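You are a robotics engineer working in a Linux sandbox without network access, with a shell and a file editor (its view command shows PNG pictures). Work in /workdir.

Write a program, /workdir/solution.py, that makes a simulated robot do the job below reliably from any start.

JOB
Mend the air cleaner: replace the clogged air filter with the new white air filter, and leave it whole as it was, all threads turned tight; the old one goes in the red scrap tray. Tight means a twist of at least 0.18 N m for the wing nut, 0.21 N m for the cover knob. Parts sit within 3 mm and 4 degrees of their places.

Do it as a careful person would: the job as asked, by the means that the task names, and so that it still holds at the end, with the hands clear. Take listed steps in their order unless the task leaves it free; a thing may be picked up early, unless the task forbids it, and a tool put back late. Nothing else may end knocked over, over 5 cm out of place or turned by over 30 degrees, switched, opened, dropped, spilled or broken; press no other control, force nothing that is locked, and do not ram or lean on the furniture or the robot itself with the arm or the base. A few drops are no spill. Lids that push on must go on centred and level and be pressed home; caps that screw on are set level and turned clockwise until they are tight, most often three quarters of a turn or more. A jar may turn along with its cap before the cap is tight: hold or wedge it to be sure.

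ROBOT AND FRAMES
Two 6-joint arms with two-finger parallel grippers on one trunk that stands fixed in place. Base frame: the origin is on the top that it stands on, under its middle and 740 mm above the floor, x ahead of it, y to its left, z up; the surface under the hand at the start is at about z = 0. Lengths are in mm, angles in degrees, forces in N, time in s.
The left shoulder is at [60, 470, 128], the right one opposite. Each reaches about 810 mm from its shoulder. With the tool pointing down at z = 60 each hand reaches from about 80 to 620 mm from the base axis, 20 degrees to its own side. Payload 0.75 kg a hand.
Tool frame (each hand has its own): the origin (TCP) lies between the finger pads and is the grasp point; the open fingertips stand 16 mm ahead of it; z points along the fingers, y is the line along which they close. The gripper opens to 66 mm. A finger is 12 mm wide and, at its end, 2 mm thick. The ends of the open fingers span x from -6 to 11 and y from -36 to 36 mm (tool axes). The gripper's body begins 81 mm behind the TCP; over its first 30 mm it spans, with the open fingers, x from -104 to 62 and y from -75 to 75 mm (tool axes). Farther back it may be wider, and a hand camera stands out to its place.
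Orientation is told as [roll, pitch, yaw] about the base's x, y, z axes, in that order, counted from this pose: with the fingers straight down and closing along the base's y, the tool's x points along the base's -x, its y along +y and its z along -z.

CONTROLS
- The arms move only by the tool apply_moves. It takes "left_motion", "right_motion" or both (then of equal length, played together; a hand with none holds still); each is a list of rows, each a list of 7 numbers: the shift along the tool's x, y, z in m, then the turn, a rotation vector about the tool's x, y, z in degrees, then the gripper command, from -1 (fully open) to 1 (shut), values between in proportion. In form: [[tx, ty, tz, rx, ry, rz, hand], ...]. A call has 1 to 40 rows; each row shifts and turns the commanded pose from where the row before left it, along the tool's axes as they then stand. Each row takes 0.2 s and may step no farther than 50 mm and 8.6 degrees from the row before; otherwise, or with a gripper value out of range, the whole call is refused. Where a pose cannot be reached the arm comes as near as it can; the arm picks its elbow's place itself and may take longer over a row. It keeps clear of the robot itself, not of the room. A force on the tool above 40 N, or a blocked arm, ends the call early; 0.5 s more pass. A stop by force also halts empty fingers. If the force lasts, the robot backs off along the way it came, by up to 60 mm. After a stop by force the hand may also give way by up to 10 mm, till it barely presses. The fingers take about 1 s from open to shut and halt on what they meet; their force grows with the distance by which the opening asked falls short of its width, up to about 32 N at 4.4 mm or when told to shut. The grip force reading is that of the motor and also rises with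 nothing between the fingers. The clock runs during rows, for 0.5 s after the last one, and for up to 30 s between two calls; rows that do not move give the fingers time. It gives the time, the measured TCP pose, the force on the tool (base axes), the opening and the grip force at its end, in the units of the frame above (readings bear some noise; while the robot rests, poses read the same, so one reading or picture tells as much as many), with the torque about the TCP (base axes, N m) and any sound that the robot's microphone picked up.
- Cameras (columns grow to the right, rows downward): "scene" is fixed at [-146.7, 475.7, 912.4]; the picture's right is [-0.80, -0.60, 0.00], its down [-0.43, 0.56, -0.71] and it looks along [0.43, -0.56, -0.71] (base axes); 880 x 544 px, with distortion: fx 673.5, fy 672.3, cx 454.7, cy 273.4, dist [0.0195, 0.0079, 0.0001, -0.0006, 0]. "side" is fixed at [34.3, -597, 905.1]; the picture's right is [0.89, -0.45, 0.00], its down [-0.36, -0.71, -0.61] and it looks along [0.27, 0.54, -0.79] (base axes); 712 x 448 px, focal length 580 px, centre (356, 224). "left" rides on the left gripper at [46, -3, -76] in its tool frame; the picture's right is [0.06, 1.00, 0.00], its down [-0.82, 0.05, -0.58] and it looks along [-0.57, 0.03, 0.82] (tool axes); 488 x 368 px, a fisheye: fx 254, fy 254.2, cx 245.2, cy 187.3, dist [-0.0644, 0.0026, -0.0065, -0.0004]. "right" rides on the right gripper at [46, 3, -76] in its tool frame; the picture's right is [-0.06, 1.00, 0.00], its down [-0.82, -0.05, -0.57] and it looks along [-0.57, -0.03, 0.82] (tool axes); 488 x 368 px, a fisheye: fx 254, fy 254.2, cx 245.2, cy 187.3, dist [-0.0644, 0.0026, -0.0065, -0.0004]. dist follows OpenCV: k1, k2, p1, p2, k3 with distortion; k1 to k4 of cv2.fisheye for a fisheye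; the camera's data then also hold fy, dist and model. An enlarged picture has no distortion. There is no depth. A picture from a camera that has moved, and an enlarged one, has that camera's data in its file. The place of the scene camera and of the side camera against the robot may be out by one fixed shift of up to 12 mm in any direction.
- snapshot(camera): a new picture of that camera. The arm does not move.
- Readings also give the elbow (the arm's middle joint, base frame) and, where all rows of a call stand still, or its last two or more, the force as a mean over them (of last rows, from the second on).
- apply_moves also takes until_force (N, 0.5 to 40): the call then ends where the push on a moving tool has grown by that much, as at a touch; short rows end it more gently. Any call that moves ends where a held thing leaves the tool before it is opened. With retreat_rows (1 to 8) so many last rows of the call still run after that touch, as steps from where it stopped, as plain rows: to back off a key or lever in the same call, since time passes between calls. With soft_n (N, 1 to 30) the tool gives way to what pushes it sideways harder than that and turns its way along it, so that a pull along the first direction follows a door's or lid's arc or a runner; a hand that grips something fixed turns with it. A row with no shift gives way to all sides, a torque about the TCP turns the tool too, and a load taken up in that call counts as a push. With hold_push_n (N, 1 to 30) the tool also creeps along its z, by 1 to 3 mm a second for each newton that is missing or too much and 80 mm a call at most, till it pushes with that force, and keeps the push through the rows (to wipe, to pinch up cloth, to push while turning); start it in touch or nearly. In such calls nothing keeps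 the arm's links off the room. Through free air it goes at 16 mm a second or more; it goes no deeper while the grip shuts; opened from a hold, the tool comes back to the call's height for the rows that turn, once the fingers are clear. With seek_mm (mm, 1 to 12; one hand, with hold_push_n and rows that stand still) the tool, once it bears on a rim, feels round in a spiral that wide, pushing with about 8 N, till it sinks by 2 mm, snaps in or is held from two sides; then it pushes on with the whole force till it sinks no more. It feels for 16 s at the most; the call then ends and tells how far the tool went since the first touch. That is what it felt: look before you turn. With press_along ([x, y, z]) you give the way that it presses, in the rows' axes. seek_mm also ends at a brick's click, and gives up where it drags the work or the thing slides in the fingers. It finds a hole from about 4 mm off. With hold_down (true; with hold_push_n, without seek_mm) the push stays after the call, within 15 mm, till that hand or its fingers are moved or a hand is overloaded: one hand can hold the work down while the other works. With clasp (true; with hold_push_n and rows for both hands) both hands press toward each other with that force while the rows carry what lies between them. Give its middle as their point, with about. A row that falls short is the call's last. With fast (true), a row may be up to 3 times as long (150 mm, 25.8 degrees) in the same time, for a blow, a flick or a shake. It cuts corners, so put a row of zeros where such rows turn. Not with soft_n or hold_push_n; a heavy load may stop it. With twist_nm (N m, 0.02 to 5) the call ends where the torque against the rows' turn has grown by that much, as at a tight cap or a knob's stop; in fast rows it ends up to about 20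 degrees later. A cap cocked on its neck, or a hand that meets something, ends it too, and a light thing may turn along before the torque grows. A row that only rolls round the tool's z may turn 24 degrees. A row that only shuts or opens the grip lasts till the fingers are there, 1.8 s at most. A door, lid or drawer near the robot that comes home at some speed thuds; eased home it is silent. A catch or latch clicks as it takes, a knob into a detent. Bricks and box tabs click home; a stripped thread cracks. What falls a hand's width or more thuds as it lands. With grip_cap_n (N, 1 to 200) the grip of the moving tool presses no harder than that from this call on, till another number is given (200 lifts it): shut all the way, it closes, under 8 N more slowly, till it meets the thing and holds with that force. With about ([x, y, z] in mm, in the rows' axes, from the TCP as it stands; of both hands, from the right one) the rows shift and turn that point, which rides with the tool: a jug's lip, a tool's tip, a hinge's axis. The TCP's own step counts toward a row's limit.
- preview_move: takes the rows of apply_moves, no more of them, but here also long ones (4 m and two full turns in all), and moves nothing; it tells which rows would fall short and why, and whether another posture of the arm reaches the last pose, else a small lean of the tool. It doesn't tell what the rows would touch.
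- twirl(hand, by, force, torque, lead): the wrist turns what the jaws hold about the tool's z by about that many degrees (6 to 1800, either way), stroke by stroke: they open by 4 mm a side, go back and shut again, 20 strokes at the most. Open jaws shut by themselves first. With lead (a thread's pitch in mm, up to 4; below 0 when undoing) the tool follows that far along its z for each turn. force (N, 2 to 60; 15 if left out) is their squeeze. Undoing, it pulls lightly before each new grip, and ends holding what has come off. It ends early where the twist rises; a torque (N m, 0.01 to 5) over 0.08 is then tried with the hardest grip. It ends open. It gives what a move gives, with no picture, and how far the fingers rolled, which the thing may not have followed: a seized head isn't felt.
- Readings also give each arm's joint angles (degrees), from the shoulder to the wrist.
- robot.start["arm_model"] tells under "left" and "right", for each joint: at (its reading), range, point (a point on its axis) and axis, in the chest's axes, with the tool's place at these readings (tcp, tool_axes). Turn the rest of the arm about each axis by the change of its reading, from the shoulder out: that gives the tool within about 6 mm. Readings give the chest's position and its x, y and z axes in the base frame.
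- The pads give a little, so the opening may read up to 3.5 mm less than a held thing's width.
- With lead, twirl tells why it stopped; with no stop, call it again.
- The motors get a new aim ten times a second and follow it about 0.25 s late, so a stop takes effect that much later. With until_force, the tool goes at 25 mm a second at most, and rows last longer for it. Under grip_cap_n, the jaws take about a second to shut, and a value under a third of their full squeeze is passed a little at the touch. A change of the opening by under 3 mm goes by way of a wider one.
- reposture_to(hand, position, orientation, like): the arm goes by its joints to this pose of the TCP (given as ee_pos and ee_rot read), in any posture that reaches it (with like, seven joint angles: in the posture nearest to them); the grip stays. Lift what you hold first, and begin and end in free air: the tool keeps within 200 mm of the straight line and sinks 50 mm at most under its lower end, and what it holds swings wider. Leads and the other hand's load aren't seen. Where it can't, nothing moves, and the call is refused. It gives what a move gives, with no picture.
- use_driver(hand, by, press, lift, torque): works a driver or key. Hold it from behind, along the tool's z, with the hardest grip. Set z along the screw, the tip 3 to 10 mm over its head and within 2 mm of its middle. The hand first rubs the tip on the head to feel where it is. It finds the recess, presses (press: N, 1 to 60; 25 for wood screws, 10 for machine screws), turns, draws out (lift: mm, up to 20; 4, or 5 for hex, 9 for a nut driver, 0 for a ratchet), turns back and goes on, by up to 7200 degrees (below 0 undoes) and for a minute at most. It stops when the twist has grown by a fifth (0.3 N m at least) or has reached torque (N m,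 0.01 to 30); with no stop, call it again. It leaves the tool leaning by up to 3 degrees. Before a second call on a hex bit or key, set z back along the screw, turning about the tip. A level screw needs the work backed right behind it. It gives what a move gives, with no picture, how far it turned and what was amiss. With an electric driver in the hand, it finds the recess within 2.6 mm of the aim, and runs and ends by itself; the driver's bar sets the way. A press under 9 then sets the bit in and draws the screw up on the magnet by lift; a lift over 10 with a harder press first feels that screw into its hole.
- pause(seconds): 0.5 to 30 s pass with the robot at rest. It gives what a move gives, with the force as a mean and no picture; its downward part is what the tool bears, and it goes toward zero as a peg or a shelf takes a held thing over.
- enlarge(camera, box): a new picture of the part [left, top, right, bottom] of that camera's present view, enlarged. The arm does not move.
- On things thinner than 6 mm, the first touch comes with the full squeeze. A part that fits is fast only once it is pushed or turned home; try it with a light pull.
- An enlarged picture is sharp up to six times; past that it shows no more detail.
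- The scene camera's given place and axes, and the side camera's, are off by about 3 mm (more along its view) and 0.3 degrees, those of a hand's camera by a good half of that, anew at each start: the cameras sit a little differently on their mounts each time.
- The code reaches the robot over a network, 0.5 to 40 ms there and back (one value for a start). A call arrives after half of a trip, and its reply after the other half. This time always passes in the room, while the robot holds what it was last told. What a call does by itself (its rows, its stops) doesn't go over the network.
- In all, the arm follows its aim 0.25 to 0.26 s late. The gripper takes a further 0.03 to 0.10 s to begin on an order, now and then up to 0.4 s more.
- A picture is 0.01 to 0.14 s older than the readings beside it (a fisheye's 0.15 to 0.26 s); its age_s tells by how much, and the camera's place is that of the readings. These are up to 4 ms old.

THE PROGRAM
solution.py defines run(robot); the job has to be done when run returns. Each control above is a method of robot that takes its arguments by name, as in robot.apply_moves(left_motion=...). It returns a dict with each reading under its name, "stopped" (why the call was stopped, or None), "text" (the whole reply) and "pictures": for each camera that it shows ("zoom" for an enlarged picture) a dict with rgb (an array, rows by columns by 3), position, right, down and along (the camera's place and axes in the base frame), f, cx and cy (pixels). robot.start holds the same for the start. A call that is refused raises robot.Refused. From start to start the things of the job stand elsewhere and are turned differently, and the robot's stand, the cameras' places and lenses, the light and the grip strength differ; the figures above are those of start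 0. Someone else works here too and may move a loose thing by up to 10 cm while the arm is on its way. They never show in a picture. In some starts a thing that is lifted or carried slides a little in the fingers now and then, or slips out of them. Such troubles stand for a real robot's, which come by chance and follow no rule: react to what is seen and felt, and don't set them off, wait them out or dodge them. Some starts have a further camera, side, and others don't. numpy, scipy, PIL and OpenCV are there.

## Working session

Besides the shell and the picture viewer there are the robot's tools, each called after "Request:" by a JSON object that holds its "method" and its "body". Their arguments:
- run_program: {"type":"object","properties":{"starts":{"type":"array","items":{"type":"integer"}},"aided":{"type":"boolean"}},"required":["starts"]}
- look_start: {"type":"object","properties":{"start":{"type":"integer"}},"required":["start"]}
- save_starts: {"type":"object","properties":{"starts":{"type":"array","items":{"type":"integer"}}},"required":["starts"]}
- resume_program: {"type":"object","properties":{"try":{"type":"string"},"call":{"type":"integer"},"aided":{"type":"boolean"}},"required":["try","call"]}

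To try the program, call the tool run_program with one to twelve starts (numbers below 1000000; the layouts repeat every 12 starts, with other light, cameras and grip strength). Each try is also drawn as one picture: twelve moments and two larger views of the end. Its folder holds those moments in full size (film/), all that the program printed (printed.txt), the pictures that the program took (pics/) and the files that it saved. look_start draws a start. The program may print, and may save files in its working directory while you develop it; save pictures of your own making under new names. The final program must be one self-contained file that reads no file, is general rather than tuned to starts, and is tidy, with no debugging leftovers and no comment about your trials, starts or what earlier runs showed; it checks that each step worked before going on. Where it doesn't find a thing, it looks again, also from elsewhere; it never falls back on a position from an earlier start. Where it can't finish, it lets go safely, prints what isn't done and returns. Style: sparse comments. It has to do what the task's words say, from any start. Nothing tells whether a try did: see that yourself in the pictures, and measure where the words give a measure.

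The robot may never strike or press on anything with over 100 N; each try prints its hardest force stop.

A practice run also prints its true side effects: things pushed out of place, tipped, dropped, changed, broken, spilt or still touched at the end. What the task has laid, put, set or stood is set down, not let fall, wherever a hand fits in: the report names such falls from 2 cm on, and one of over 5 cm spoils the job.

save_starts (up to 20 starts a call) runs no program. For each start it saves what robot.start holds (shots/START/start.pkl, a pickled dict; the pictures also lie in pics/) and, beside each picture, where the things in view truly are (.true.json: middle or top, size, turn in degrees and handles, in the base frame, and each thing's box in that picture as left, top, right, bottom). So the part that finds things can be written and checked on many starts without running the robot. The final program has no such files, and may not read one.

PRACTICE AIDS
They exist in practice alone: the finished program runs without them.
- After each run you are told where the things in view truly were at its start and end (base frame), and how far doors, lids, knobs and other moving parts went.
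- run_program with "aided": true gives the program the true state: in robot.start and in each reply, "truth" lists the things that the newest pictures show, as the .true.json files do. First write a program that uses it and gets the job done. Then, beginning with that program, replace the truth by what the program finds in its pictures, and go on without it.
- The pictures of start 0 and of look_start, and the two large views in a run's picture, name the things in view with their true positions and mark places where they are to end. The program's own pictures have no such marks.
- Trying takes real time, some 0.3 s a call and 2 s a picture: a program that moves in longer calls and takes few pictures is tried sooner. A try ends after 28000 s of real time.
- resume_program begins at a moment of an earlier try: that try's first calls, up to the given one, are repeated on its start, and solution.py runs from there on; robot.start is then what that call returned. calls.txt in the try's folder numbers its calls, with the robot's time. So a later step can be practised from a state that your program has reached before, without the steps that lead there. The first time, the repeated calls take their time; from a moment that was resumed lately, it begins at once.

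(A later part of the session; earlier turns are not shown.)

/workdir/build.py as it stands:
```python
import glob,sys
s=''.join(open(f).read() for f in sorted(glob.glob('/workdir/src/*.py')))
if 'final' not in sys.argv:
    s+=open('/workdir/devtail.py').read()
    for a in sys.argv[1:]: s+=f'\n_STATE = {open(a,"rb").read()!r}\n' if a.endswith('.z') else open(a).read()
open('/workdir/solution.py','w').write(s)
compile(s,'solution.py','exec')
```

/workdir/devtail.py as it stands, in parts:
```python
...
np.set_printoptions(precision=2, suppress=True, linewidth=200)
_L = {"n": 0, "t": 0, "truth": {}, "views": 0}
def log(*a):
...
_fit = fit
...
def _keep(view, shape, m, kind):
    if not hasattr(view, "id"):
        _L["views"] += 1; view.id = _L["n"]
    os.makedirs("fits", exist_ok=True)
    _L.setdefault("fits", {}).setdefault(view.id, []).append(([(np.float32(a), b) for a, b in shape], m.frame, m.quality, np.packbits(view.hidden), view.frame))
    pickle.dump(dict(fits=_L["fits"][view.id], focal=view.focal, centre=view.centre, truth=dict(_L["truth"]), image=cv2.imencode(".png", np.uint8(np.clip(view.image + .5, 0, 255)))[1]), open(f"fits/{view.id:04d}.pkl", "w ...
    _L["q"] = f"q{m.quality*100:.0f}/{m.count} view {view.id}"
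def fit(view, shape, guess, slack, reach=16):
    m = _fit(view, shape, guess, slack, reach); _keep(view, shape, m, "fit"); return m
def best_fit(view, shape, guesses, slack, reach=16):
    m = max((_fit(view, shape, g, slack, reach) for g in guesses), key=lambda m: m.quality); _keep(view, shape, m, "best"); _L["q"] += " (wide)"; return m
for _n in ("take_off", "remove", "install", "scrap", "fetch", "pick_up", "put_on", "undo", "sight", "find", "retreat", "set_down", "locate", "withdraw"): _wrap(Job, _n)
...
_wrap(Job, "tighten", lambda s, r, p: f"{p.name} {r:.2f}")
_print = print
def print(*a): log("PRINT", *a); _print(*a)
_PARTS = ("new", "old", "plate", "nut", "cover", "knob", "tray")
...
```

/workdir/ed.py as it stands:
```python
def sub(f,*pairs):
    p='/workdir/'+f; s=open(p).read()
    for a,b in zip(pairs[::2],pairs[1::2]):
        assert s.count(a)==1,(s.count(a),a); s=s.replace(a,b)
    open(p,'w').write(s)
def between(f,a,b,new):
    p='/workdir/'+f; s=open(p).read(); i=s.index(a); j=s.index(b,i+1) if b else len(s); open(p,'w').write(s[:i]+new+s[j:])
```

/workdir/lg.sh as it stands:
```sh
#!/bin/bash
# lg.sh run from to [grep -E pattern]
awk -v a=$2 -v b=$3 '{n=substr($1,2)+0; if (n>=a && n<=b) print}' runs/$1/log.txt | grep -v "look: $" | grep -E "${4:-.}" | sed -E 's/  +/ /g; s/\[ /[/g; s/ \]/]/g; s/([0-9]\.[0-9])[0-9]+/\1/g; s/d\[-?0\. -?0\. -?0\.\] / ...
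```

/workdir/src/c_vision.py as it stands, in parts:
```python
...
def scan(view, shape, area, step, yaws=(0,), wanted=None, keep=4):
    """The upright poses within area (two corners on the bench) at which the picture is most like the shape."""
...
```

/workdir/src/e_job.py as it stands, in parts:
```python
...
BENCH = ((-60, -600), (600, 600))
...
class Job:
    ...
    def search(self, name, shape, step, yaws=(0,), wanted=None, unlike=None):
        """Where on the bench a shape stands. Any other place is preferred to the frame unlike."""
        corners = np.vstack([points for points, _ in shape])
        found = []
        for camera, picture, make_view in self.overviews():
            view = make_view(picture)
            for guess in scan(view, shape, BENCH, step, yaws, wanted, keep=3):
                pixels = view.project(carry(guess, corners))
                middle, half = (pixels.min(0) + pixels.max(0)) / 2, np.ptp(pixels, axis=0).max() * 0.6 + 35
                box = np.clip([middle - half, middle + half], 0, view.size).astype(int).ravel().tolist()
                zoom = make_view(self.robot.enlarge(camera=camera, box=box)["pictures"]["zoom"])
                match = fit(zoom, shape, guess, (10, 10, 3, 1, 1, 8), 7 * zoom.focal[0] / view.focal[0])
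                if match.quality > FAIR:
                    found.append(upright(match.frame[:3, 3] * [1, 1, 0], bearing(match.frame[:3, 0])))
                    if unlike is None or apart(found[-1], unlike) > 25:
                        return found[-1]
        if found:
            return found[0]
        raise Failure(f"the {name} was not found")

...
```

```bash
cd /workdir && OMP_NUM_THREADS=1 python3 t3.py 2>&1 | cut -c1-150
```

```text
0 scene | r0 ['0.79/8'] bad 0.25 2.3s | r0 ['0.90/6'] bad 0.54 0.6s | r0 ['0.90/2'] bad 0.37 0.5s
0 side  | r3 ['0.60/5'] bad 0.33 2.4s | r0 ['0.89/5'] bad 0.33 0.6s | r0 ['0.86/5'] bad 0.33 0.5s
1 scene | r0 ['0.80/11'] bad 0.30 2.7s | r0 ['0.60/12'] bad 0.39 0.7s | r0 ['0.71/13'] bad 0.41 0.5s
1 side  | r0 ['0.88/6'] bad 0.37 2.3s | r0 ['0.85/7'] bad 0.45 0.4s | r0 ['0.71/7'] bad 0.63 0.4s
2 scene | r2 ['0.84/8'] bad 0.36 2.8s | r0 ['0.71/6'] bad 0.44 0.5s | r0 ['0.83/6'] bad 0.47 0.4s
2 side  | r0 ['0.84/7'] bad 0.47 2.6s | r0 ['0.86/6'] bad 0.44 0.4s | r0 ['0.72/7'] bad 0.67 0.4s
3 scene | r0 ['0.69/4'] bad 0.38 2.4s | r0 ['0.64/4'] bad 0.35 0.5s | r0 ['0.80/3'] bad 0.35 0.5s
3 side  | r0 ['0.89/4'] bad 0.26 2.0s | r0 ['0.98/0'] bad 0.38 0.5s | r0 ['0.81/2'] bad 0.39 0.4s
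4 scene | r0 ['0.81/8'] bad 0.33 2.1s | r0 ['0.60/11'] bad 0.49 0.7s | r0 ['0.90/5'] bad 0.38 0.5s
4 side  | r0 ['0.91/17'] bad 0.52 2.0s | r0 ['0.97/19'] bad 0.97 0.5s | r0 ['0.81/17'] bad 0.65 0.4s
5 scene | r0 ['0.90/5'] bad 0.24 3.1s | r0 ['0.68/9'] bad 0.61 0.6s | r0 ['0.86/6'] bad 0.61 0.5s
5 side  | r0 ['0.88/7'] bad 0.24 3.2s | r0 ['0.89/8'] bad 0.49 0.4s | r0 ['0.67/8'] bad 0.64 0.4s
6 scene | r0 ['0.80/7'] bad 0.43 3.0s | r0 ['0.80/6'] bad 0.22 0.6s | r0 ['0.89/4'] bad 0.38 0.6s
6 side  | r0 ['0.88/14'] bad 0.28 2.9s | r0 ['0.50/13'] bad 0.48 0.7s | r0 ['0.79/12'] bad 0.45 0.5s
7 scene | r0 ['0.76/10'] bad 0.25 2.7s | r0 ['0.91/5'] bad 0.33 0.6s | r0 ['0.73/9'] bad 0.41 0.6s
7 side  | r0 ['0.77/2'] bad 0.00 2.3s | r4 [] bad 0.45 0.4s | r0 ['0.75/2'] bad 0.65 0.4s
8 scene | r0 ['0.58/9'] bad 0.24 3.8s | r0 ['0.66/1'] bad 0.23 0.8s | r0 ['0.76/2'] bad 0.43 0.6s
8 side  | r0 ['0.79/11'] bad 0.37 2.9s | r0 ['0.76/14'] bad 0.46 0.5s | r0 ['0.72/11'] bad 0.61 0.4s
9 scene | r0 ['0.91/5'] bad 0.32 3.1s | r0 ['0.78/5'] bad 0.51 0.9s | r0 ['0.81/4'] bad 0.41 0.6s
9 side  | r0 ['0.70/9'] bad 0.29 3.2s | r0 ['0.91/4'] bad 0.42 0.9s | r0 ['0.83/6'] bad 0.45 0.6s
10 scene | r0 ['0.84/18'] bad 0.37 2.7s | r0 ['0.92/12'] bad 0.48 0.6s | r0 ['0.96/15'] bad 0.47 0.5s
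10 side  | r0 ['0.89/7'] bad 0.50 2.3s | r0 ['1.00/8'] bad 0.45 0.4s | r0 ['0.76/7'] bad 0.54 0.5s
11 scene | r0 ['0.81/9'] bad 0.17 2.7s | r0 ['0.89/4'] bad 0.34 0.7s | r0 ['0.66/8'] bad 0.41 0.5s
11 side  | r2 ['0.54/6'] bad 0.24 2.1s | r0 ['0.60/6'] bad 0.50 0.5s | r0 ['0.90/2'] bad 0.47 0.4s
12 scene | r0 ['0.82/10'] bad 0.17 2.5s | r0 ['0.87/3'] bad 0.53 0.5s | r0 ['0.91/6'] bad 0.42 0.6s
12 side  | r0 ['0.91/9'] bad 0.54 2.0s | r1 ['0.57/12'] bad 0.25 0.4s | r0 ['0.73/10'] bad 0.60 0.4s
13 scene | r0 ['0.77/9'] bad 0.28 2.8s | r0 ['0.68/6'] bad 0.37 0.7s | r0 ['0.71/6'] bad 0.43 0.5s
13 side  | r0 ['0.81/4'] bad 0.36 1.8s | r0 ['0.85/5'] bad 0.44 0.4s | r1 ['0.72/5'] bad 0.84 0.3s
14 scene | r2 ['0.82/9'] bad 0.35 1.9s | r0 ['0.75/11'] bad 0.14 0.4s | r0 ['0.80/10'] bad 0.45 0.5s
14 side  | r0 ['0.82/3'] bad 0.27 2.1s | r0 ['0.70/3'] bad 0.39 0.4s | r0 ['0.79/2'] bad 0.55 0.4s
15 scene | r0 ['0.91/11'] bad 0.25 2.3s | r0 ['0.79/8'] bad 0.49 0.5s | r0 ['0.85/9'] bad 0.36 0.4s
15 side  | r0 ['0.82/7'] bad 0.26 2.3s | r0 ['0.94/5'] bad 0.49 0.5s | r0 ['0.79/5'] bad 0.36 0.5s
16 scene | r0 ['0.84/6'] bad 0.27 2.0s | r0 ['0.52/7'] bad 0.55 0.5s | r0 ['0.96/3'] bad 0.37 0.5s
16 side  | r0 ['0.90/2'] bad 0.33 2.1s | r0 ['0.73/3'] bad 0.48 0.5s | r0 ['0.87/3'] bad 0.54 0.5s
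17 scene | r0 ['0.90/1'] bad 0.30 2.2s | r0 ['0.80/3'] bad 0.52 0.4s | r0 ['0.83/3'] bad 0.41 0.4s
17 side  | r0 ['0.87/4'] bad 0.51 2.3s | r0 ['0.62/3'] bad 0.39 0.4s | r0 ['0.80/4'] bad 0.55 0.4s
18 scene | r0 ['0.92/8'] bad 0.41 2.5s | r0 ['0.95/12'] bad 0.50 0.5s | r0 ['0.81/11'] bad 0.46 0.5s
18 side  | r0 ['0.72/8'] bad 0.28 2.4s | r0 ['0.91/7'] bad 0.42 0.3s | r0 ['0.74/6'] bad 0.60 0.3s
19 scene | r0 ['0.77/9'] bad 0.35 1.9s | r0 ['0.82/7'] bad 0.44 0.6s | r1 ['0.53/8'] bad 0.52 0.5s
19 side  | r0 ['0.88/8'] bad 0.55 1.9s | r0 ['1.00/6'] bad 0.23 0.4s | r0 ['0.78/6'] bad 0.58 0.4s
 [-0.1, -0.0, 127.9]
```

Request:
{"method": "run_program", "body": {"starts": [0,7,8,1], "aided": true}}

```text
start 0: the program crashed; ended at 4 s after 2 calls; force stops 0; side effects: none; picture: runs/015_start0/film.png
truly, at the start (base frame, mm): white air filter middle [373.0, -188.0, 25.0], turned 41.0 degrees; air cleaner cover middle [260.0, -280.0, 116.0], turned -90.0 degrees; cover knob middle [260.0, -280.0, 170.0], turned -90.0 degrees; red scrap tray top [280.0, 100.0, 4.0], turned -90.0 degrees; beige paver middle [520.0, -530.0, 12.0], turned -82.0 degrees
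truly, at the end (base frame, mm): white air filter middle [373.0, -188.0, 25.0], turned 41.0 degrees; air cleaner cover middle [260.0, -280.0, 116.0], turned -90.0 degrees; cover knob middle [260.0, -280.0, 170.0], turned -90.0 degrees; red scrap tray top [280.0, 100.0, 4.0], turned -90.0 degrees; beige paver middle [520.0, -530.0, 12.0], turned -82.0 degrees
Traceback (most recent call last):
  File "solution.py", line 1245, in run
    (experiment if "experiment" in globals() else _run)(Proxy(robot))
    ~~~~~~~~~~~~~~~~~~~~~~~~~~~~~~~~~~~~~~~~~~~~~~~~~~~^^^^^^^^^^^^^^
  File "solution.py", line 1148, in run
    job.mend()
    ~~~~~~~~^^
  File "solution.py", line 1124, in mend
    self.persist(self.survey)
    ~~~~~~~~~~~~^^^^^^^^^^^^^
  File "solution.py", line 1117, in persist
    return step(*args)
  File "solution.py", line 797, in survey
    self.cleaner = self.search("air cleaner", self.assembly(), 7, range(0, 360, 15), RED)
                   ~~~~~~~~~~~^^^^^^^^^^^^^^^^^^^^^^^^^^^^^^^^^^^^^^^^^^^^^^^^^^^^^^^^^^^
  File "solution.py", line 1190, in g
    if after: log(f"  {name}:", after(self, r, *a))
              ~~~^^^^^^^^^^^^^^^^^^^^^^^^^^^^^^^^^^
  File "solution.py", line 1160, in log
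    with open("log.txt", "a") as f: print(f"[{_L['n']} {_L['t']:.0f}]", *a, file=f)
                                    ~~~~~^^^^^^^^^^^^^^^^^^^^^^^^^^^^^^^^^^^^^^^^^^
TypeError: print() got an unexpected keyword argument 'file'

During handling of the above exception, another exception occurred:

Traceback (most recent call last):
  File "solution.py", line 1247, in run
    log(traceback.format_exc()); _print(traceback.format_exc().strip().split("\n")[-1][:200])
    ~~~^^^^^^^^^^^^^^^^^^^^^^^^
  File "solution.py", line 1160, in log
    with open("log.txt", "a") as f: print(f"[{_L['n']} {_L['t']:.0f}]", *a, file=f)
                                    ~~~~~^^^^^^^^^^^^^^^^^^^^^^^^^^^^^^^^^^^^^^^^^^
TypeError: print() got an unexpected keyword argument 'file'

start 7: the program crashed; ended at 4 s after 2 calls; force stops 0; side effects: none; picture: runs/015_start7/film.png
truly, at the start (base frame, mm): white air filter middle [224.0, 143.0, 25.0], turned -121.0 degrees; air cleaner cover middle [260.0, 20.0, 116.0], turned -90.0 degrees; cover knob middle [260.0, 20.0, 170.0], turned -90.0 degrees; red scrap tray top [280.0, 400.0, 4.0], turned -90.0 degrees; red scrap tray middle [280.0, 400.0, 18.0], turned -90.0 degrees; leaflet middle [652.0, 398.0, 133.0], turned -104.0 degrees; beige paver middle [520.0, -230.0, 12.0], turned -82.0 degrees
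truly, at the end (base frame, mm): white air filter middle [224.0, 143.0, 25.0], turned -121.0 degrees; air cleaner cover middle [260.0, 20.0, 116.0], turned -90.0 degrees; cover knob middle [260.0, 20.0, 170.0], turned -90.0 degrees; red scrap tray top [280.0, 400.0, 4.0], turned -90.0 degrees; red scrap tray middle [280.0, 400.0, 18.0], turned -90.0 degrees; leaflet middle [652.0, 398.0, 133.0], turned -104.0 degrees; beige paver middle [520.0, -230.0, 12.0], turned -82.0 degrees
Traceback (most recent call last):
  File "solution.py", line 1245, in run
    (experiment if "experiment" in globals() else _run)(Proxy(robot))
    ~~~~~~~~~~~~~~~~~~~~~~~~~~~~~~~~~~~~~~~~~~~~~~~~~~~^^^^^^^^^^^^^^
  File "solution.py", line 1148, in run
    job.mend()
    ~~~~~~~~^^
  File "solution.py", line 1124, in mend
    self.persist(self.survey)
    ~~~~~~~~~~~~^^^^^^^^^^^^^
  File "solution.py", line 1117, in persist
    return step(*args)
  File "solution.py", line 797, in survey
    self.cleaner = self.search("air cleaner", self.assembly(), 7, range(0, 360, 15), RED)
                   ~~~~~~~~~~~^^^^^^^^^^^^^^^^^^^^^^^^^^^^^^^^^^^^^^^^^^^^^^^^^^^^^^^^^^^
  File "solution.py", line 1190, in g
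    if after: log(f"  {name}:", after(self, r, *a))
              ~~~^^^^^^^^^^^^^^^^^^^^^^^^^^^^^^^^^^
  File "solution.py", line 1160, in log
    with open("log.txt", "a") as f: print(f"[{_L['n']} {_L['t']:.0f}]", *a, file=f)
                                    ~~~~~^^^^^^^^^^^^^^^^^^^^^^^^^^^^^^^^^^^^^^^^^^
TypeError: print() got an unexpected keyword argument 'file'

During handling of the above exception, another exception occurred:

Traceback (most recent call last):
  File "solution.py", line 1247, in run
    log(traceback.format_exc()); _print(traceback.format_exc().strip().split("\n")[-1][:200])
    ~~~^^^^^^^^^^^^^^^^^^^^^^^^
  File "solution.py", line 1160, in log
    with open("log.txt", "a") as f: print(f"[{_L['n']} {_L['t']:.0f}]", *a, file=f)
                                    ~~~~~^^^^^^^^^^^^^^^^^^^^^^^^^^^^^^^^^^^^^^^^^^
TypeError: print() got an unexpected keyword argument 'file'

start 8: the program crashed; ended at 6 s after 2 calls; force stops 0; side effects: none; picture: runs/015_start8/film.png
truly, at the start (base frame, mm): white air filter middle [106.0, -30.0, 25.0], turned -89.0 degrees; air cleaner cover middle [60.0, -180.0, 116.0], turned -90.0 degrees; cover knob middle [60.0, -180.0, 170.0], turned -90.0 degrees; red scrap tray top [80.0, 200.0, 4.0], turned -90.0 degrees; beige paver middle [320.0, -430.0, 12.0], turned -82.0 degrees; leaflet middle [325.0, 172.0, 133.0], turned -97.0 degrees
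truly, at the end (base frame, mm): white air filter middle [106.0, -30.0, 25.0], turned -89.0 degrees; air cleaner cover middle [60.0, -180.0, 116.0], turned -90.0 degrees; cover knob middle [60.0, -180.0, 170.0], turned -90.0 degrees; red scrap tray top [80.0, 200.0, 4.0], turned -90.0 degrees; beige paver middle [320.0, -430.0, 12.0], turned -82.0 degrees; leaflet middle [325.0, 172.0, 133.0], turned -97.0 degrees
Traceback (most recent call last):
  File "solution.py", line 1245, in run
    (experiment if "experiment" in globals() else _run)(Proxy(robot))
    ~~~~~~~~~~~~~~~~~~~~~~~~~~~~~~~~~~~~~~~~~~~~~~~~~~~^^^^^^^^^^^^^^
  File "solution.py", line 1148, in run
    job.mend()
    ~~~~~~~~^^
  File "solution.py", line 1124, in mend
    self.persist(self.survey)
    ~~~~~~~~~~~~^^^^^^^^^^^^^
  File "solution.py", line 1117, in persist
    return step(*args)
  File "solution.py", line 797, in survey
    self.cleaner = self.search("air cleaner", self.assembly(), 7, range(0, 360, 15), RED)
                   ~~~~~~~~~~~^^^^^^^^^^^^^^^^^^^^^^^^^^^^^^^^^^^^^^^^^^^^^^^^^^^^^^^^^^^
  File "solution.py", line 1190, in g
    if after: log(f"  {name}:", after(self, r, *a))
              ~~~^^^^^^^^^^^^^^^^^^^^^^^^^^^^^^^^^^
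  File "solution.py", line 1160, in log
    with open("log.txt", "a") as f: print(f"[{_L['n']} {_L['t']:.0f}]", *a, file=f)
                                    ~~~~~^^^^^^^^^^^^^^^^^^^^^^^^^^^^^^^^^^^^^^^^^^
TypeError: print() got an unexpected keyword argument 'file'

During handling of the above exception, another exception occurred:

Traceback (most recent call last):
  File "solution.py", line 1247, in run
    log(traceback.format_exc()); _print(traceback.format_exc().strip().split("\n")[-1][:200])
    ~~~^^^^^^^^^^^^^^^^^^^^^^^^
  File "solution.py", line 1160, in log
    with open("log.txt", "a") as f: print(f"[{_L['n']} {_L['t']:.0f}]", *a, file=f)
                                    ~~~~~^^^^^^^^^^^^^^^^^^^^^^^^^^^^^^^^^^^^^^^^^^
TypeError: print() got an unexpected keyword argument 'file'

start 1: the program crashed; ended at 5 s after 2 calls; force stops 0; side effects: none; picture: runs/015_start1/film.png
truly, at the start (base frame, mm): white air filter middle [145.0, 151.0, 25.0], turned 64.0 degrees; air cleaner cover middle [160.0, -80.0, 116.0], turned -90.0 degrees; cover knob middle [160.0, -80.0, 170.0], turned -90.0 degrees; red scrap tray top [180.0, 300.0, 4.0], turned -90.0 degrees; leaflet middle [396.0, 327.0, 133.0], turned -99.0 degrees; beige paver middle [420.0, -330.0, 12.0], turned -82.0 degrees; red scrap tray middle [180.0, 300.0, 18.0], turned -90.0 degrees
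truly, at the end (base frame, mm): white air filter middle [145.0, 151.0, 25.0], turned 64.0 degrees; air cleaner cover middle [160.0, -80.0, 116.0], turned -90.0 degrees; cover knob middle [160.0, -80.0, 170.0], turned -90.0 degrees; red scrap tray top [180.0, 300.0, 4.0], turned -90.0 degrees; leaflet middle [396.0, 327.0, 133.0], turned -99.0 degrees; beige paver middle [420.0, -330.0, 12.0], turned -82.0 degrees; red scrap tray middle [180.0, 300.0, 18.0], turned -90.0 degrees
Traceback (most recent call last):
  File "solution.py", line 1245, in run
    (experiment if "experiment" in globals() else _run)(Proxy(robot))
    ~~~~~~~~~~~~~~~~~~~~~~~~~~~~~~~~~~~~~~~~~~~~~~~~~~~^^^^^^^^^^^^^^
  File "solution.py", line 1148, in run
    job.mend()
    ~~~~~~~~^^
  File "solution.py", line 1124, in mend
    self.persist(self.survey)
    ~~~~~~~~~~~~^^^^^^^^^^^^^
  File "solution.py", line 1117, in persist
    return step(*args)
  File "solution.py", line 797, in survey
    self.cleaner = self.search("air cleaner", self.assembly(), 7, range(0, 360, 15), RED)
                   ~~~~~~~~~~~^^^^^^^^^^^^^^^^^^^^^^^^^^^^^^^^^^^^^^^^^^^^^^^^^^^^^^^^^^^
  File "solution.py", line 1190, in g
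    if after: log(f"  {name}:", after(self, r, *a))
              ~~~^^^^^^^^^^^^^^^^^^^^^^^^^^^^^^^^^^
  File "solution.py", line 1160, in log
    with open("log.txt", "a") as f: print(f"[{_L['n']} {_L['t']:.0f}]", *a, file=f)
                                    ~~~~~^^^^^^^^^^^^^^^^^^^^^^^^^^^^^^^^^^^^^^^^^^
TypeError: print() got an unexpected keyword argument 'file'

During handling of the above exception, another exception occurred:

Traceback (most recent call last):
  File "solution.py", line 1247, in run
    log(traceback.format_exc()); _print(traceback.format_exc().strip().split("\n")[-1][:200])
    ~~~^^^^^^^^^^^^^^^^^^^^^^^^
  File "solution.py", line 1160, in log
    with open("log.txt", "a") as f: print(f"[{_L['n']} {_L['t']:.0f}]", *a, file=f)
                                    ~~~~~^^^^^^^^^^^^^^^^^^^^^^^^^^^^^^^^^^^^^^^^^^
TypeError: print() got an unexpected keyword argument 'file'
```

```bash
cd /workdir && python3 - <<'EOF'
from ed import *
sub('devtail.py','as f: print(f"[','as f: _print(f"[','_print = print\n','','_L = {"n"','_print = print\n_L = {"n"')
sub('src/e_job.py','''            for guess in scan(view, shape, BENCH, step, yaws, wanted, keep=3):
                pixels''','''            matches = [fit(view, shape, guess, slack, 8) for guess in scan(view, shape, BENCH, step, yaws, wanted, 6)]
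            for rank in np.argsort([0.04 * rank - match.quality for rank, match in enumerate(matches)])[:3]:
                guess = matches[rank].frame
                pixels''','''        found = []
        for camera''','''        slack, found = (10, 10, 3, 0.5, 0.5, 8), []
        for camera''','guess, (10, 10, 3, 1, 1, 8), 7 * zoom','guess, slack, 4 * zoom')
sub('devtail.py','''    m = _fit(view, shape, guess, slack, reach); _keep(view, shape, m, "fit"); return m''','''    m = _fit(view, shape, guess, slack, reach)
    if reach != 8: _keep(view, shape, m, "fit")
    return m''')
EOF
python3 build.py
```

```text
(no output)
```

Request:
{"method": "run_program", "body": {"starts": [0], "aided": true}}

```text
start 0: the program ran to its end; ended at 1106 s after 784 calls; force stops 0; side effects: none; picture: runs/016_start0/film.png
truly, at the start (base frame, mm): white air filter middle [373.0, -188.0, 25.0], turned 41.0 degrees; air cleaner cover middle [260.0, -280.0, 116.0], turned -90.0 degrees; cover knob middle [260.0, -280.0, 170.0], turned -90.0 degrees; red scrap tray top [280.0, 100.0, 4.0], turned -90.0 degrees; beige paver middle [520.0, -530.0, 12.0], turned -82.0 degrees
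truly, at the end (base frame, mm): white air filter middle [260.0, -280.0, 97.0], turned 87.0 degrees; air cleaner cover middle [260.0, -281.0, 116.0], turned -95.0 degrees; cover knob middle [260.0, -280.0, 170.0], turned 61.0 degrees; clogged air filter middle [285.0, 101.0, 29.0], turned -148.0 degrees; red scrap tray top [280.0, 100.0, 4.0], turned -90.0 degrees; beige paver middle [520.0, -530.0, 12.0], turned -82.0 degrees
new filter: 0.9 mm off its seat
filter plate: 0.8 mm off its seat
wing nut: 0.0 mm off its seat, tight at 0.37 N m
cover: 0.9 mm off its seat
cover knob: 0.9 mm off its seat, tight at 0.40 N m
calls 784 t 1106.1 cpu 22
```

```bash
cd /workdir; W=200 ./lg.sh 016_start0 625 790 | grep -v "observe\|approach" | cut -c1-175 | tail -n +8 | head -150
```

```text
[627 883] r 3 r55 p[253.9,-285.3,228.7] q6 4.3 F[1.5,1.9,0.1] T1 w65.5 
[628 884] r 5 d[-116.6 -102.1 -6.0] r20 p[403.8,-318.0,230.1] q6 5.5 F[-4.2,-1.7,-3.7] T1 w65.5 
[629 885] r 3 d[-2.0 -2.0 101.7] p[407.9,-316.6,133.5] q6 5.4 F[0.2,0.4,2.2] T0 w65.5 
[631 886] spot: cover [413.5 -329.5 -0.1] tilt [-0.3 -0.2] yaw -72.5 q84/215 TRUE [407.0,-316.0] foot 0.0 yaw -165.0 tilt 0
[632 888] r 6 d[-1.7 -0.4 34.3] r-2 p[408.8,-314.8,98.8] q6 3.0 F[0.6,0.7,2.5] T3 w65.5 
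[633 890] r 6 d[-0.8 0.0 -9.7] r1 p[408.4,-314.3,104.5] q6 4.2 F[3.8,2.4,1.1] T-2 w65.5 
[634 892] r 5 d[-1.2 -0.7 -4.0] p[410.3,-315.6,107.3] q6 4.1 F[4.4,1.7,1.0] T-2 w65.5 
[635 893] r 5 d[-0.0 1.0 -1.2] p[410.1,-314.2,109.7] q6 4.2 F[3.8,1.8,0.9] T-1 w65.5 
[636 895] r 6 d[0.2 -0.2 21.1] {'until_force': 8} p[410.7,-314.0,92.8] q6 4.2 F[0.4,0.2,3.2] T1 w65.5 
[637 896] r 2 d[0.0 -0.0 4.2] {'until_force': 8} p[410.7,-314.1,89.4] q6 4.2 F[0.3,0.8,3.2] T0 w65.5 
[638 896] r 2 d[0.0 -0.0 0.8] {'until_force': 8} p[411.1,-314.1,87.6] q6 4.2 F[0.1,0.8,2.7] T-1 w65.5 
[638 896] feel: False z 88.8
[639 898] r 1 p[411.0,-314.1,87.5] q6 4.1 F[1.5,1.2,6.4] T2 w51.1 
[640 899] r 3 d[-0.2 0.2 -20.] p[407.3,-315.6,94.8] q6 3.9 F[-0.1,-0.2,-4.2] T1 w51.1 
[640 899] > put_on cover
[641 901] r 8 d[2.2 1.4 -195.2] p[406.3,-316.2,297.0] q6 4.5 F[-6.3,-1.9,-5.6] T4 w51.1 
[642 902] r 3 r-51 p[407.0,-316.9,298.2] q6 -46.7 F[-5.6,-2.8,-6.4] T-3 w51.1 
[643 904] r 7 d[-11.3 152.9 0.7] r-21 p[260.2,-277.0,299.0] q6 -47.8 F[3.5,4.4,3.5] T4 w51.1 
[644 905] r 1 d[0.2 0.0 13.6] p[260.0,-277.3,285.2] q6 -47.7 F[4.8,4.0,4.5] T4 w51.1 
[646 906] look: in hand [-0.0 3.9 88.6] tilt [-0.3 0.4] yaw -91.3 q90/238 TRUE [261.0,-284.0] foot 197.0 yaw -93.0 tilt 0
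[647 908] r 5 d[-0.3 -0.5 18.3] r1 p[258.5,-274.9,266.4] q6 -46.1 F[4.4,4.1,2.9] T0 w51.1 
[648 909] r 5 d[-0.3 -0.5 -0.4] p[259.1,-274.8,266.5] q6 -46.7 F[4.0,4.2,2.5] T-5 w51.1 
[649 911] r 5 d[-0.4 0.1 -0.2] p[258.3,-273.8,267.2] q6 -46.2 F[3.4,3.6,1.4] T0 w51.1 
[650 912] r 5 d[0.5 -0.7 0.3] p[259.9,-274.3,267.7] q6 -46.4 F[2.9,3.9,2.1] T2 w51.1 
[652 913] look: in hand [0.0 3.9 88.6] tilt [-0.3 0.4] yaw -92.8 q92/244 TRUE [261.0,-280.0] foot 179.0 yaw -94.0 tilt 0
[653 916] r 8 d[2.3 0.3 85.7] r1 p[258.3,-275.6,184.7] q6 -45.3 F[0.7,1.2,3.0] T-4 w51.1 
[654 917] r 5 d[-1.3 -1.3 2.7] p[260.2,-274.5,182.9] q6 -45.3 F[0.5,-0.3,3.1] T2 w51.1 
[655 919] r 5 d[-0.0 0.7 1.] p[258.2,-273.3,180.2] q6 -45.3 F[1.6,2.5,2.0] T-1 w51.1 
[656 920] r 5 d[1. -1.2 -1.7] p[260.4,-274.4,182.4] q6 -45.8 F[1.7,1.5,2.0] T-1 w51.1 
[658 921] look: in hand [0.0 3.9 88.6] tilt [-0.3 0.4] yaw -92.1 q89/237 TRUE [261.0,-280.0] foot 94.0 yaw -96.0 tilt 0
[659 923] r 5 d[0.5 1.4 0.5] p[259.3,-274.6,180.7] q6 -45.6 F[2.7,3.5,1.8] T-1 w51.1 
[660 924] r 5 d[0.2 0.3 -1.1] p[259.0,-275.1,182.2] q6 -46.0 F[2.3,2.0,2.2] T-2 w51.1 
[662 925] look: in hand [0.0 3.9 88.6] tilt [-0.2 0.4] yaw -92.7 q88/234 TRUE [260.0,-281.0] foot 94.0 yaw -95.0 tilt 0
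[663 928] r 8 d[0.8 -0.1 34.4] {'until_force': 5.0} p[259.0,-275.3,159.5] q6 -46.3 F[0.2,0.0,-1.7] T-1 w51.1 STOP7 the force on the tool changed by as much as was asked
[664 929] r 4 d[0.3 -0.0 11.9] {'until_force': 5.0} p[259.0,-275.4,159.5] q6 -46.5 F[-0.4,-0.7,-0.4] T-3 w51.1 STOP3 the force on the tool changed by as much as was asked
[664 929] feel: True z 161.0 foot 72.3
[665 930] r 1 p[258.8,-275.7,159.5] q6 -46.3 F[-0.7,-0.2,-1.4] T1 w65.9 
[666 931] r 4 d[-0.7 0.1 -29.9] p[257.9,-276.6,184.4] q6 -46.3 F[0.5,0.1,-4.2] T-1 w65.9 
[667 932] r 1 d[3.4 -0.0 -8.1] r-2 p[258.2,-279.7,192.4] q6 -47.8 F[-0.6,0.0,-4.1] T-5 w65.9 
[669 933] inspect: cover [0.0 -0.8 72.1] tilt [-0.1 0.2] yaw 0.9 q85/223 TRUE [260.0,-281.0] foot 72.0 yaw -95.0 tilt 0
[669 933] PRINT cover: 0.9 mm off its seat
[669 933] > install cover knob
[669 933] > fetch right cover knob
[669 933] > pick_up right cover knob
[669 933] > sight right cover knob
[670 934] r 2 d[0.0 0.5 -46.1] p[257.6,-280.8,238.1] q6 -47.9 F[1.0,0.9,-3.6] T2 w65.9 
[671 935] r 3 r50 p[258.4,-281.7,240.7] q6 2.0 F[-0.6,-0.2,-3.9] T-1 w65.9 
[672 936] r 6 d[47.5 150.1 0.4] r-36 p[106.0,-234.0,243.2] q6 3.1 F[0.6,3.1,2.2] T0 w65.9 
[673 938] r 4 d[2.8 -0.0 129.9] p[107.1,-234.2,118.5] q6 2.6 F[0.4,0.4,2.5] T1 w65.9 
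[674 941] r 12 d[1.1 -0. 50.7] {'until_force': 8} p[107.6,-233.6,66.4] q6 2.6 F[0.6,0.6,3.1] T0 w65.9 
[674 941] feel: False z 67.8
[676 942] spot: cover knob [110.2 -247.8 0.1] tilt [-0.1 -0.6] yaw 135.0 q98/96 TRUE [107.0,-235.0] foot 0.0 yaw 76.0 tilt 0
[677 943] r 5 d[-0.0 0.6 22.0] p[106.3,-232.4,44.4] q6 3.5 F[0.3,0.1,4.0] T-6 w44.1 
[678 945] r 5 d[-0.7 1.1 2.5] p[105.7,-232.0,41.5] q6 2.5 F[0.2,0.3,4.3] T3 w44.1 
[679 946] r 5 d[-0.2 0.6 -0.3] p[105.3,-231.3,41.6] q6 2.1 F[0.3,0.0,3.6] T5 w44.1 
[680 948] r 6 d[0.2 -0.3 20.8] {'until_force': 8} p[106.3,-230.6,20.9] q6 1.8 F[-0.1,1.6,3.9] T6 w44.1 
[680 948] feel: False z 22.3
[681 949] r 1 p[106.1,-231.3,20.2] q6 1.2 F[-0.5,0.7,4.6] T6 w26.5 
[682 950] r 3 d[-0.2 0.3 -20.] p[104.4,-237.0,34.5] q6 1.2 F[0.0,0.8,-3.8] T4 w26.5 
[682 950] > put_on cover knob
[683 952] r 9 d[4.7 3.6 -209.8] p[102.7,-239.9,242.9] q6 2.0 F[-0.2,0.6,-2.8] T0 w26.5 
[684 954] r 3 r-50 p[102.9,-239.7,245.2] q6 -47.3 F[-0.2,-0.8,-3.6] T-1 w26.5 
[685 956] r 7 d[89.8 -129.4 -3.5] r35 p[255.8,-278.7,246.7] q6 -47.5 F[-2.8,-2.4,-2.0] T4 w26.5 
[686 956] r 2 d[0.1 -0.6 33.1] p[258.0,-275.9,218.6] q6 -47.5 F[-0.3,0.4,3.1] T2 w26.5 
[688 958] look: in hand [1.1 -1.6 21.2] tilt [-0.3 0.7] yaw 120.1 q93/91 TRUE [259.0,-280.0] foot 197.0 yaw 90.0 tilt 1
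[689 959] r 5 d[0.8 0.7 18.6] p[256.5,-276.2,198.9] q6 -47.0 F[0.2,0.7,2.8] T-1 w26.5 
[690 961] r 5 d[0.6 -2.0 0.] p[258.9,-276.9,198.6] q6 -47.4 F[0.1,-0.3,3.0] T-4 w26.5 
[692 962] look: in hand [1.1 -1.6 21.1] tilt [-0.3 0.8] yaw 120.0 q93/91 TRUE [260.0,-281.0] foot 178.0 yaw 90.0 tilt 1
[693 963] r 8 d[-0.0 -0.2 31.5] {'until_force': 5.0} p[258.7,-276.2,186.1] q6 -47.5 F[-1.6,-0.4,-3.0] T-1 w26.5 STOP5 the force on the tool changed by as much as was asked
[694 964] r 5 d[-0.0 -0.1 19.2] {'until_force': 5.0} p[258.7,-276.3,186.1] q6 -47.3 F[-1.8,0.0,-2.6] T1 w26.5 STOP3 the force on the tool changed by as much as was asked
[694 964] feel: True z 187.7 foot 166.5
[695 966] r 1 p[257.4,-278.2,186.1] q6 -47.4 F[-2.7,-2.4,-1.7] T-4 w43.7 
[697 967] inspect: cover knob [0.0 0.7 166.4] tilt [-0.2 -1.1] yaw 150.1 q89/118 TRUE [260.0,-280.0] foot 166.0 yaw 90.0 tilt 0
[698 968] r 3 r-60 p[257.5,-279.0,185.2] q6 -107.1 F[-2.0,-2.0,-2.0] T0 w43.7 
[699 969] r 5 d[-1.2 1.8 1.6] p[258.2,-277.9,185.0] q6 -107.8 F[2.0,2.7,2.7] T1 w43.7 
[700 971] r 5 d[-1.1 0.5 -2.1] p[256.5,-277.7,187.0] q6 -107.6 F[2.1,2.8,3.1] T2 w43.7 
[701 972] r 1 p[256.7,-277.0,186.9] q6 -107.3 F[3.7,2.2,1.5] T0 w26.5 
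[702 973] r 1 d[0.0 0.0 2.] p[256.7,-277.0,186.9] q6 -107.3 F[2.9,2.5,9.2] T-1 w26.5 
[703 978] r 27 d[0. -0. 0.7] r265 {'twist_nm': 0.3} p[257.5,-279.9,186.1] q6 156.7 F[0.1,-2.3,6.8] T4 w26.5 
[704 980] r 1 p[257.6,-279.8,186.1] q6 156.7 F[1.3,0.7,-0.1] T0 w43.7 
[705 981] r 1 d[0.0 -0.0 -2.] p[257.1,-279.1,186.1] q6 156.7 F[0.5,-1.3,-1.7] T2 w43.7 
[707 982] inspect: cover knob [0. 0.6 165.8] tilt [0.9 1.6] yaw -114.2 q87/117 TRUE [260.0,-280.0] foot 165.0 yaw -174.0 tilt 0
[708 985] r 14 r-300 p[256.4,-278.7,186.0] q6 -143.0 F[-1.5,-0.4,-0.4] T1 w43.7 
[709 986] r 1 p[256.3,-278.5,186.1] q6 -143.0 F[-2.3,-1.8,-0.3] T2 w26.5 
[710 987] r 1 d[-0. 0.0 2.] p[256.3,-278.5,186.0] q6 -143.0 F[1.0,0.3,4.3] T2 w26.5 
[711 994] r 31 d[0. 0. 0.8] r300 {'twist_nm': 0.3} p[257.5,-280.6,185.1] q6 157.0 F[-0.3,-2.7,2.1] T-3 w26.5 
[712 995] r 1 p[256.9,-278.9,185.1] q6 157.2 F[2.5,2.1,2.5] T2 w43.7 
[713 996] r 1 d[0.0 -0.0 -2.] p[256.9,-278.9,185.1] q6 157.2 F[0.0,0.5,-1.3] T4 w43.7 
[715 997] inspect: cover knob [0.1 0.5 165.0] tilt [0.4 2.1] yaw -54.6 q87/116 TRUE [260.0,-280.0] foot 164.0 yaw -115.0 tilt 0
[716 1000] r 14 r-300 p[255.6,-278.8,185.2] q6 -142.4 F[-0.8,-1.0,-0.9] T0 w43.7 
[717 1001] r 1 p[255.6,-278.3,185.3] q6 -142.5 F[0.0,-0.1,-0.8] T3 w26.5 
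[718 1002] r 1 d[-0. 0.0 2.] p[255.6,-278.3,185.2] q6 -142.5 F[0.3,0.0,3.2] T-1 w26.5 
[719 1008] r 30 d[-0. 0. 0.8] r300 {'twist_nm': 0.3} p[257.4,-280.7,184.5] q6 156.6 F[1.8,-1.6,3.4] T4 w26.5 
[720 1010] r 1 p[257.5,-280.7,184.5] q6 156.6 F[1.4,0.2,2.0] T-3 w43.7 
[721 1010] r 1 d[0.0 -0.0 -2.] p[256.4,-279.7,184.5] q6 156.7 F[-0.3,-1.4,-2.1] T1 w43.7 
[723 1012] inspect: cover knob [0.1 0.4 164.1] tilt [0.2 2.1] yaw 5.9 q88/118 TRUE [260.0,-280.0] foot 164.0 yaw -54.0 tilt 0
[724 1015] r 14 r-300 p[255.7,-278.6,185.1] q6 -143.1 F[-1.0,-1.4,-1.3] T0 w43.7 
[725 1016] r 1 p[255.7,-278.4,185.1] q6 -143.1 F[-0.2,0.6,1.0] T2 w26.5 
[726 1017] r 1 d[-0. 0.0 2.] p[255.7,-278.4,185.1] q6 -143.1 F[0.7,0.2,3.9] T-3 w26.5 
[727 1023] r 31 d[0. 0. 0.8] r300 {'twist_nm': 0.3} p[257.5,-280.4,184.1] q6 156.4 F[1.6,-0.5,4.2] T6 w26.5 
[728 1024] r 1 p[256.6,-279.1,184.1] q6 156.6 F[0.6,2.1,0.8] T0 w43.7 
[729 1025] r 1 d[0.0 -0.0 -2.] p[256.6,-279.1,184.1] q6 156.6 F[0.4,0.7,-0.8] T1 w43.7 
[731 1026] inspect: cover knob [0.2 0.5 163.3] tilt [0.2 2.0] yaw 65.9 q87/117 TRUE [260.0,-280.0] foot 163.0 yaw 6.0 tilt 0
[732 1030] r 14 r-300 p[255.5,-278.9,184.7] q6 -142.9 F[1.4,1.4,1.2] T0 w43.7 
[733 1031] r 1 p[255.5,-278.5,184.7] q6 -142.9 F[0.2,-0.9,0.5] T2 w26.5 
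[734 1032] r 1 d[-0. 0.0 2.] p[255.5,-278.5,184.7] q6 -142.9 F[0.3,-0.4,3.4] T-1 w26.5 
[735 1038] r 31 d[0. -0. 0.8] r300 {'twist_nm': 0.3} p[257.3,-280.7,183.9] q6 156.9 F[1.1,-1.8,2.7] T3 w26.5 
[736 1039] r 1 p[256.7,-279.5,184.0] q6 156.9 F[0.7,1.0,0.0] T6 w43.7 
[737 1040] r 1 d[0.0 -0.0 -2.] p[256.4,-279.1,184.1] q6 157.0 F[-1.9,-1.0,-1.9] T0 w43.7 
[739 1041] inspect: cover knob [0.1 0.5 162.5] tilt [0.2 1.9] yaw 125.6 q87/116 TRUE [260.0,-280.0] foot 162.0 yaw 65.0 tilt 0
[740 1044] r 14 r-300 p[255.9,-278.5,184.7] q6 -142.6 F[0.6,0.4,-0.6] T-7 w43.7 
[741 1046] r 1 p[255.9,-278.3,184.7] q6 -142.8 F[2.9,2.7,0.2] T1 w26.5 
[742 1046] r 1 d[-0. 0.0 2.] p[255.9,-278.3,184.7] q6 -142.8 F[2.5,2.7,2.3] T2 w26.5 
[743 1053] r 30 d[0. 0. 0.8] r300 {'twist_nm': 0.3} p[257.6,-280.3,183.8] q6 156.6 F[-0.6,-1.8,2.5] T4 w26.5 
[744 1054] r 1 p[256.7,-279.0,183.8] q6 156.7 F[1.2,1.3,2.0] T4 w43.7 
[745 1054] r 1 d[0.0 -0.0 -2.] p[256.7,-279.0,183.8] q6 156.7 F[1.5,1.1,-0.9] T-1 w43.7 
[747 1056] inspect: cover knob [0.1 0.5 161.7] tilt [0.3 1.9] yaw -174.3 q89/117 TRUE [260.0,-280.0] foot 161.0 yaw 126.0 tilt 0
[748 1059] r 14 r-300 p[255.8,-279.2,184.4] q6 -142.8 F[-0.9,-1.0,-2.9] T2 w43.7 
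[749 1060] r 5 d[-0.2 1.3 -0.4] p[255.3,-277.6,187.2] q6 -142.6 F[2.1,3.2,2.2] T0 w43.7 
[750 1062] r 5 d[0.9 1.5 4.7] p[257.7,-279.6,183.7] q6 -143.5 F[1.9,2.6,2.4] T5 w43.7 
[751 1063] r 5 d[-1.1 -0.8 1.2] p[255.3,-278.5,182.5] q6 -143.5 F[1.9,1.7,2.5] T2 w43.7 
[752 1065] r 5 d[1.0 0.4 0.0] p[256.0,-279.1,183.5] q6 -143.2 F[1.0,1.2,2.1] T-3 w43.7 
[753 1066] r 1 p[256.0,-278.4,183.1] q6 -143.2 F[0.8,1.3,2.8] T2 w26.5 
[754 1067] r 1 d[-0.0 0.0 2.] p[256.0,-278.4,183.1] q6 -143.2 F[-0.5,0.6,9.0] T-2 w26.5 
[755 1073] r 31 d[0. 0. 0.8] r300 {'twist_nm': 0.3} p[257.6,-280.3,181.9] q6 156.1 F[-0.9,-0.8,5.7] T6 w26.5 
[756 1075] r 1 p[257.6,-280.2,181.9] q6 156.2 F[0.0,0.9,1.4] T0 w43.7 
[757 1076] r 1 d[0.0 -0.0 -2.] p[257.6,-280.2,181.9] q6 156.6 F[0.2,-0.5,0.4] T-3 w43.7 
[759 1077] inspect: cover knob [0.2 0.5 160.8] tilt [-0.0 1.8] yaw -114.1 q86/116 TRUE [260.0,-280.0] foot 160.0 yaw -174.0 tilt 0
[760 1080] r 14 r-301 p[257.2,-280.4,181.7] q6 -143.7 F[-0.1,0.2,0.8] T-1 w43.7 
[761 1082] r 5 d[0.4 -0.0 1.0] p[256.3,-278.4,183.0] q6 -143.6 F[0.2,0.2,2.0] T-6 w43.7 
[762 1083] r 5 d[0.1 0.5 1.3] p[257.3,-279.6,181.9] q6 -143.9 F[0.1,-0.1,3.4] T-5 w43.7 
[763 1085] r 5 d[-0.8 -0.7 0.2] p[256.1,-278.5,181.8] q6 -143.5 F[-0.2,0.4,3.6] T0 w43.7 
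[764 1086] r 1 p[256.1,-278.3,181.6] q6 -143.6 F[0.7,0.0,6.6] T2 w26.5 
[765 1087] r 1 d[0. 0.0 2.] p[256.1,-278.3,181.6] q6 -143.6 F[-1.0,0.9,11.6] T-2 w26.5 
[766 1090] r 31 d[-0. 0. 0.8] r301 {'twist_nm': 0.3} p[259.3,-276.1,181.5] q6 -20.3 F[-0.5,1.0,1.1] T-41 w26.5 STOP14 the torque grew by the amount asked
[767 1091] r 1 r4 p[259.3,-276.1,181.5] q6 -20.4 F[3.2,0.5,3.3] T23 w26.5 
[769 1093] r 1 r4 p[259.4,-276.1,181.5] q6 -18.5 F[-0.7,-2.0,-2.6] T47 w26.5 
[770 1094] twist_to: 0.4
[771 1095] r 1 p[259.4,-276.2,181.5] q6 -15.5 F[0.6,0.2,-0.6] T3 w43.7 
[771 1095] tighten: cover knob 0.4
[772 1096] r 4 d[-1.2 0.0 -29.9] p[259.3,-276.4,206.4] q6 -15.2 F[1.0,0.1,-3.9] T-1 w43.7 
[773 1097] r 1 d[0.8 -2.0 -23.7] r-2 p[259.0,-278.5,231.5] q6 -17.0 F[-2.1,-0.2,-4.6] T-1 w65.5 
[774 1098] r 2 r-33 p[259.5,-279.7,233.3] q6 -49.7 F[-1.2,-1.5,-2.5] T-3 w65.5 
[775 1099] r 1 d[2.3 0.9 -0.0] p[259.4,-279.9,233.4] q6 -49.9 F[0.3,1.6,-2.2] T-4 w65.5 
[776 1099] r 1 d[0.4 -0.0 25.] p[259.3,-279.8,212.3] q6 -50.0 F[2.4,1.0,3.0] T-1 w65.5 
[778 1100] inspect: cover knob [-0.0 0.7 160.4] tilt [-0.0 -1.2] yaw 121.0 q95/100 TRUE [260.0,-280.0] foot 160.0 yaw 61.0 tilt 0
[778 1100] PRINT cover knob: 0.9 mm off its seat,tight at 0.4 N m
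[778 1100] > withdraw
[778 1100] > retreat left
[778 1100] > retreat right
```

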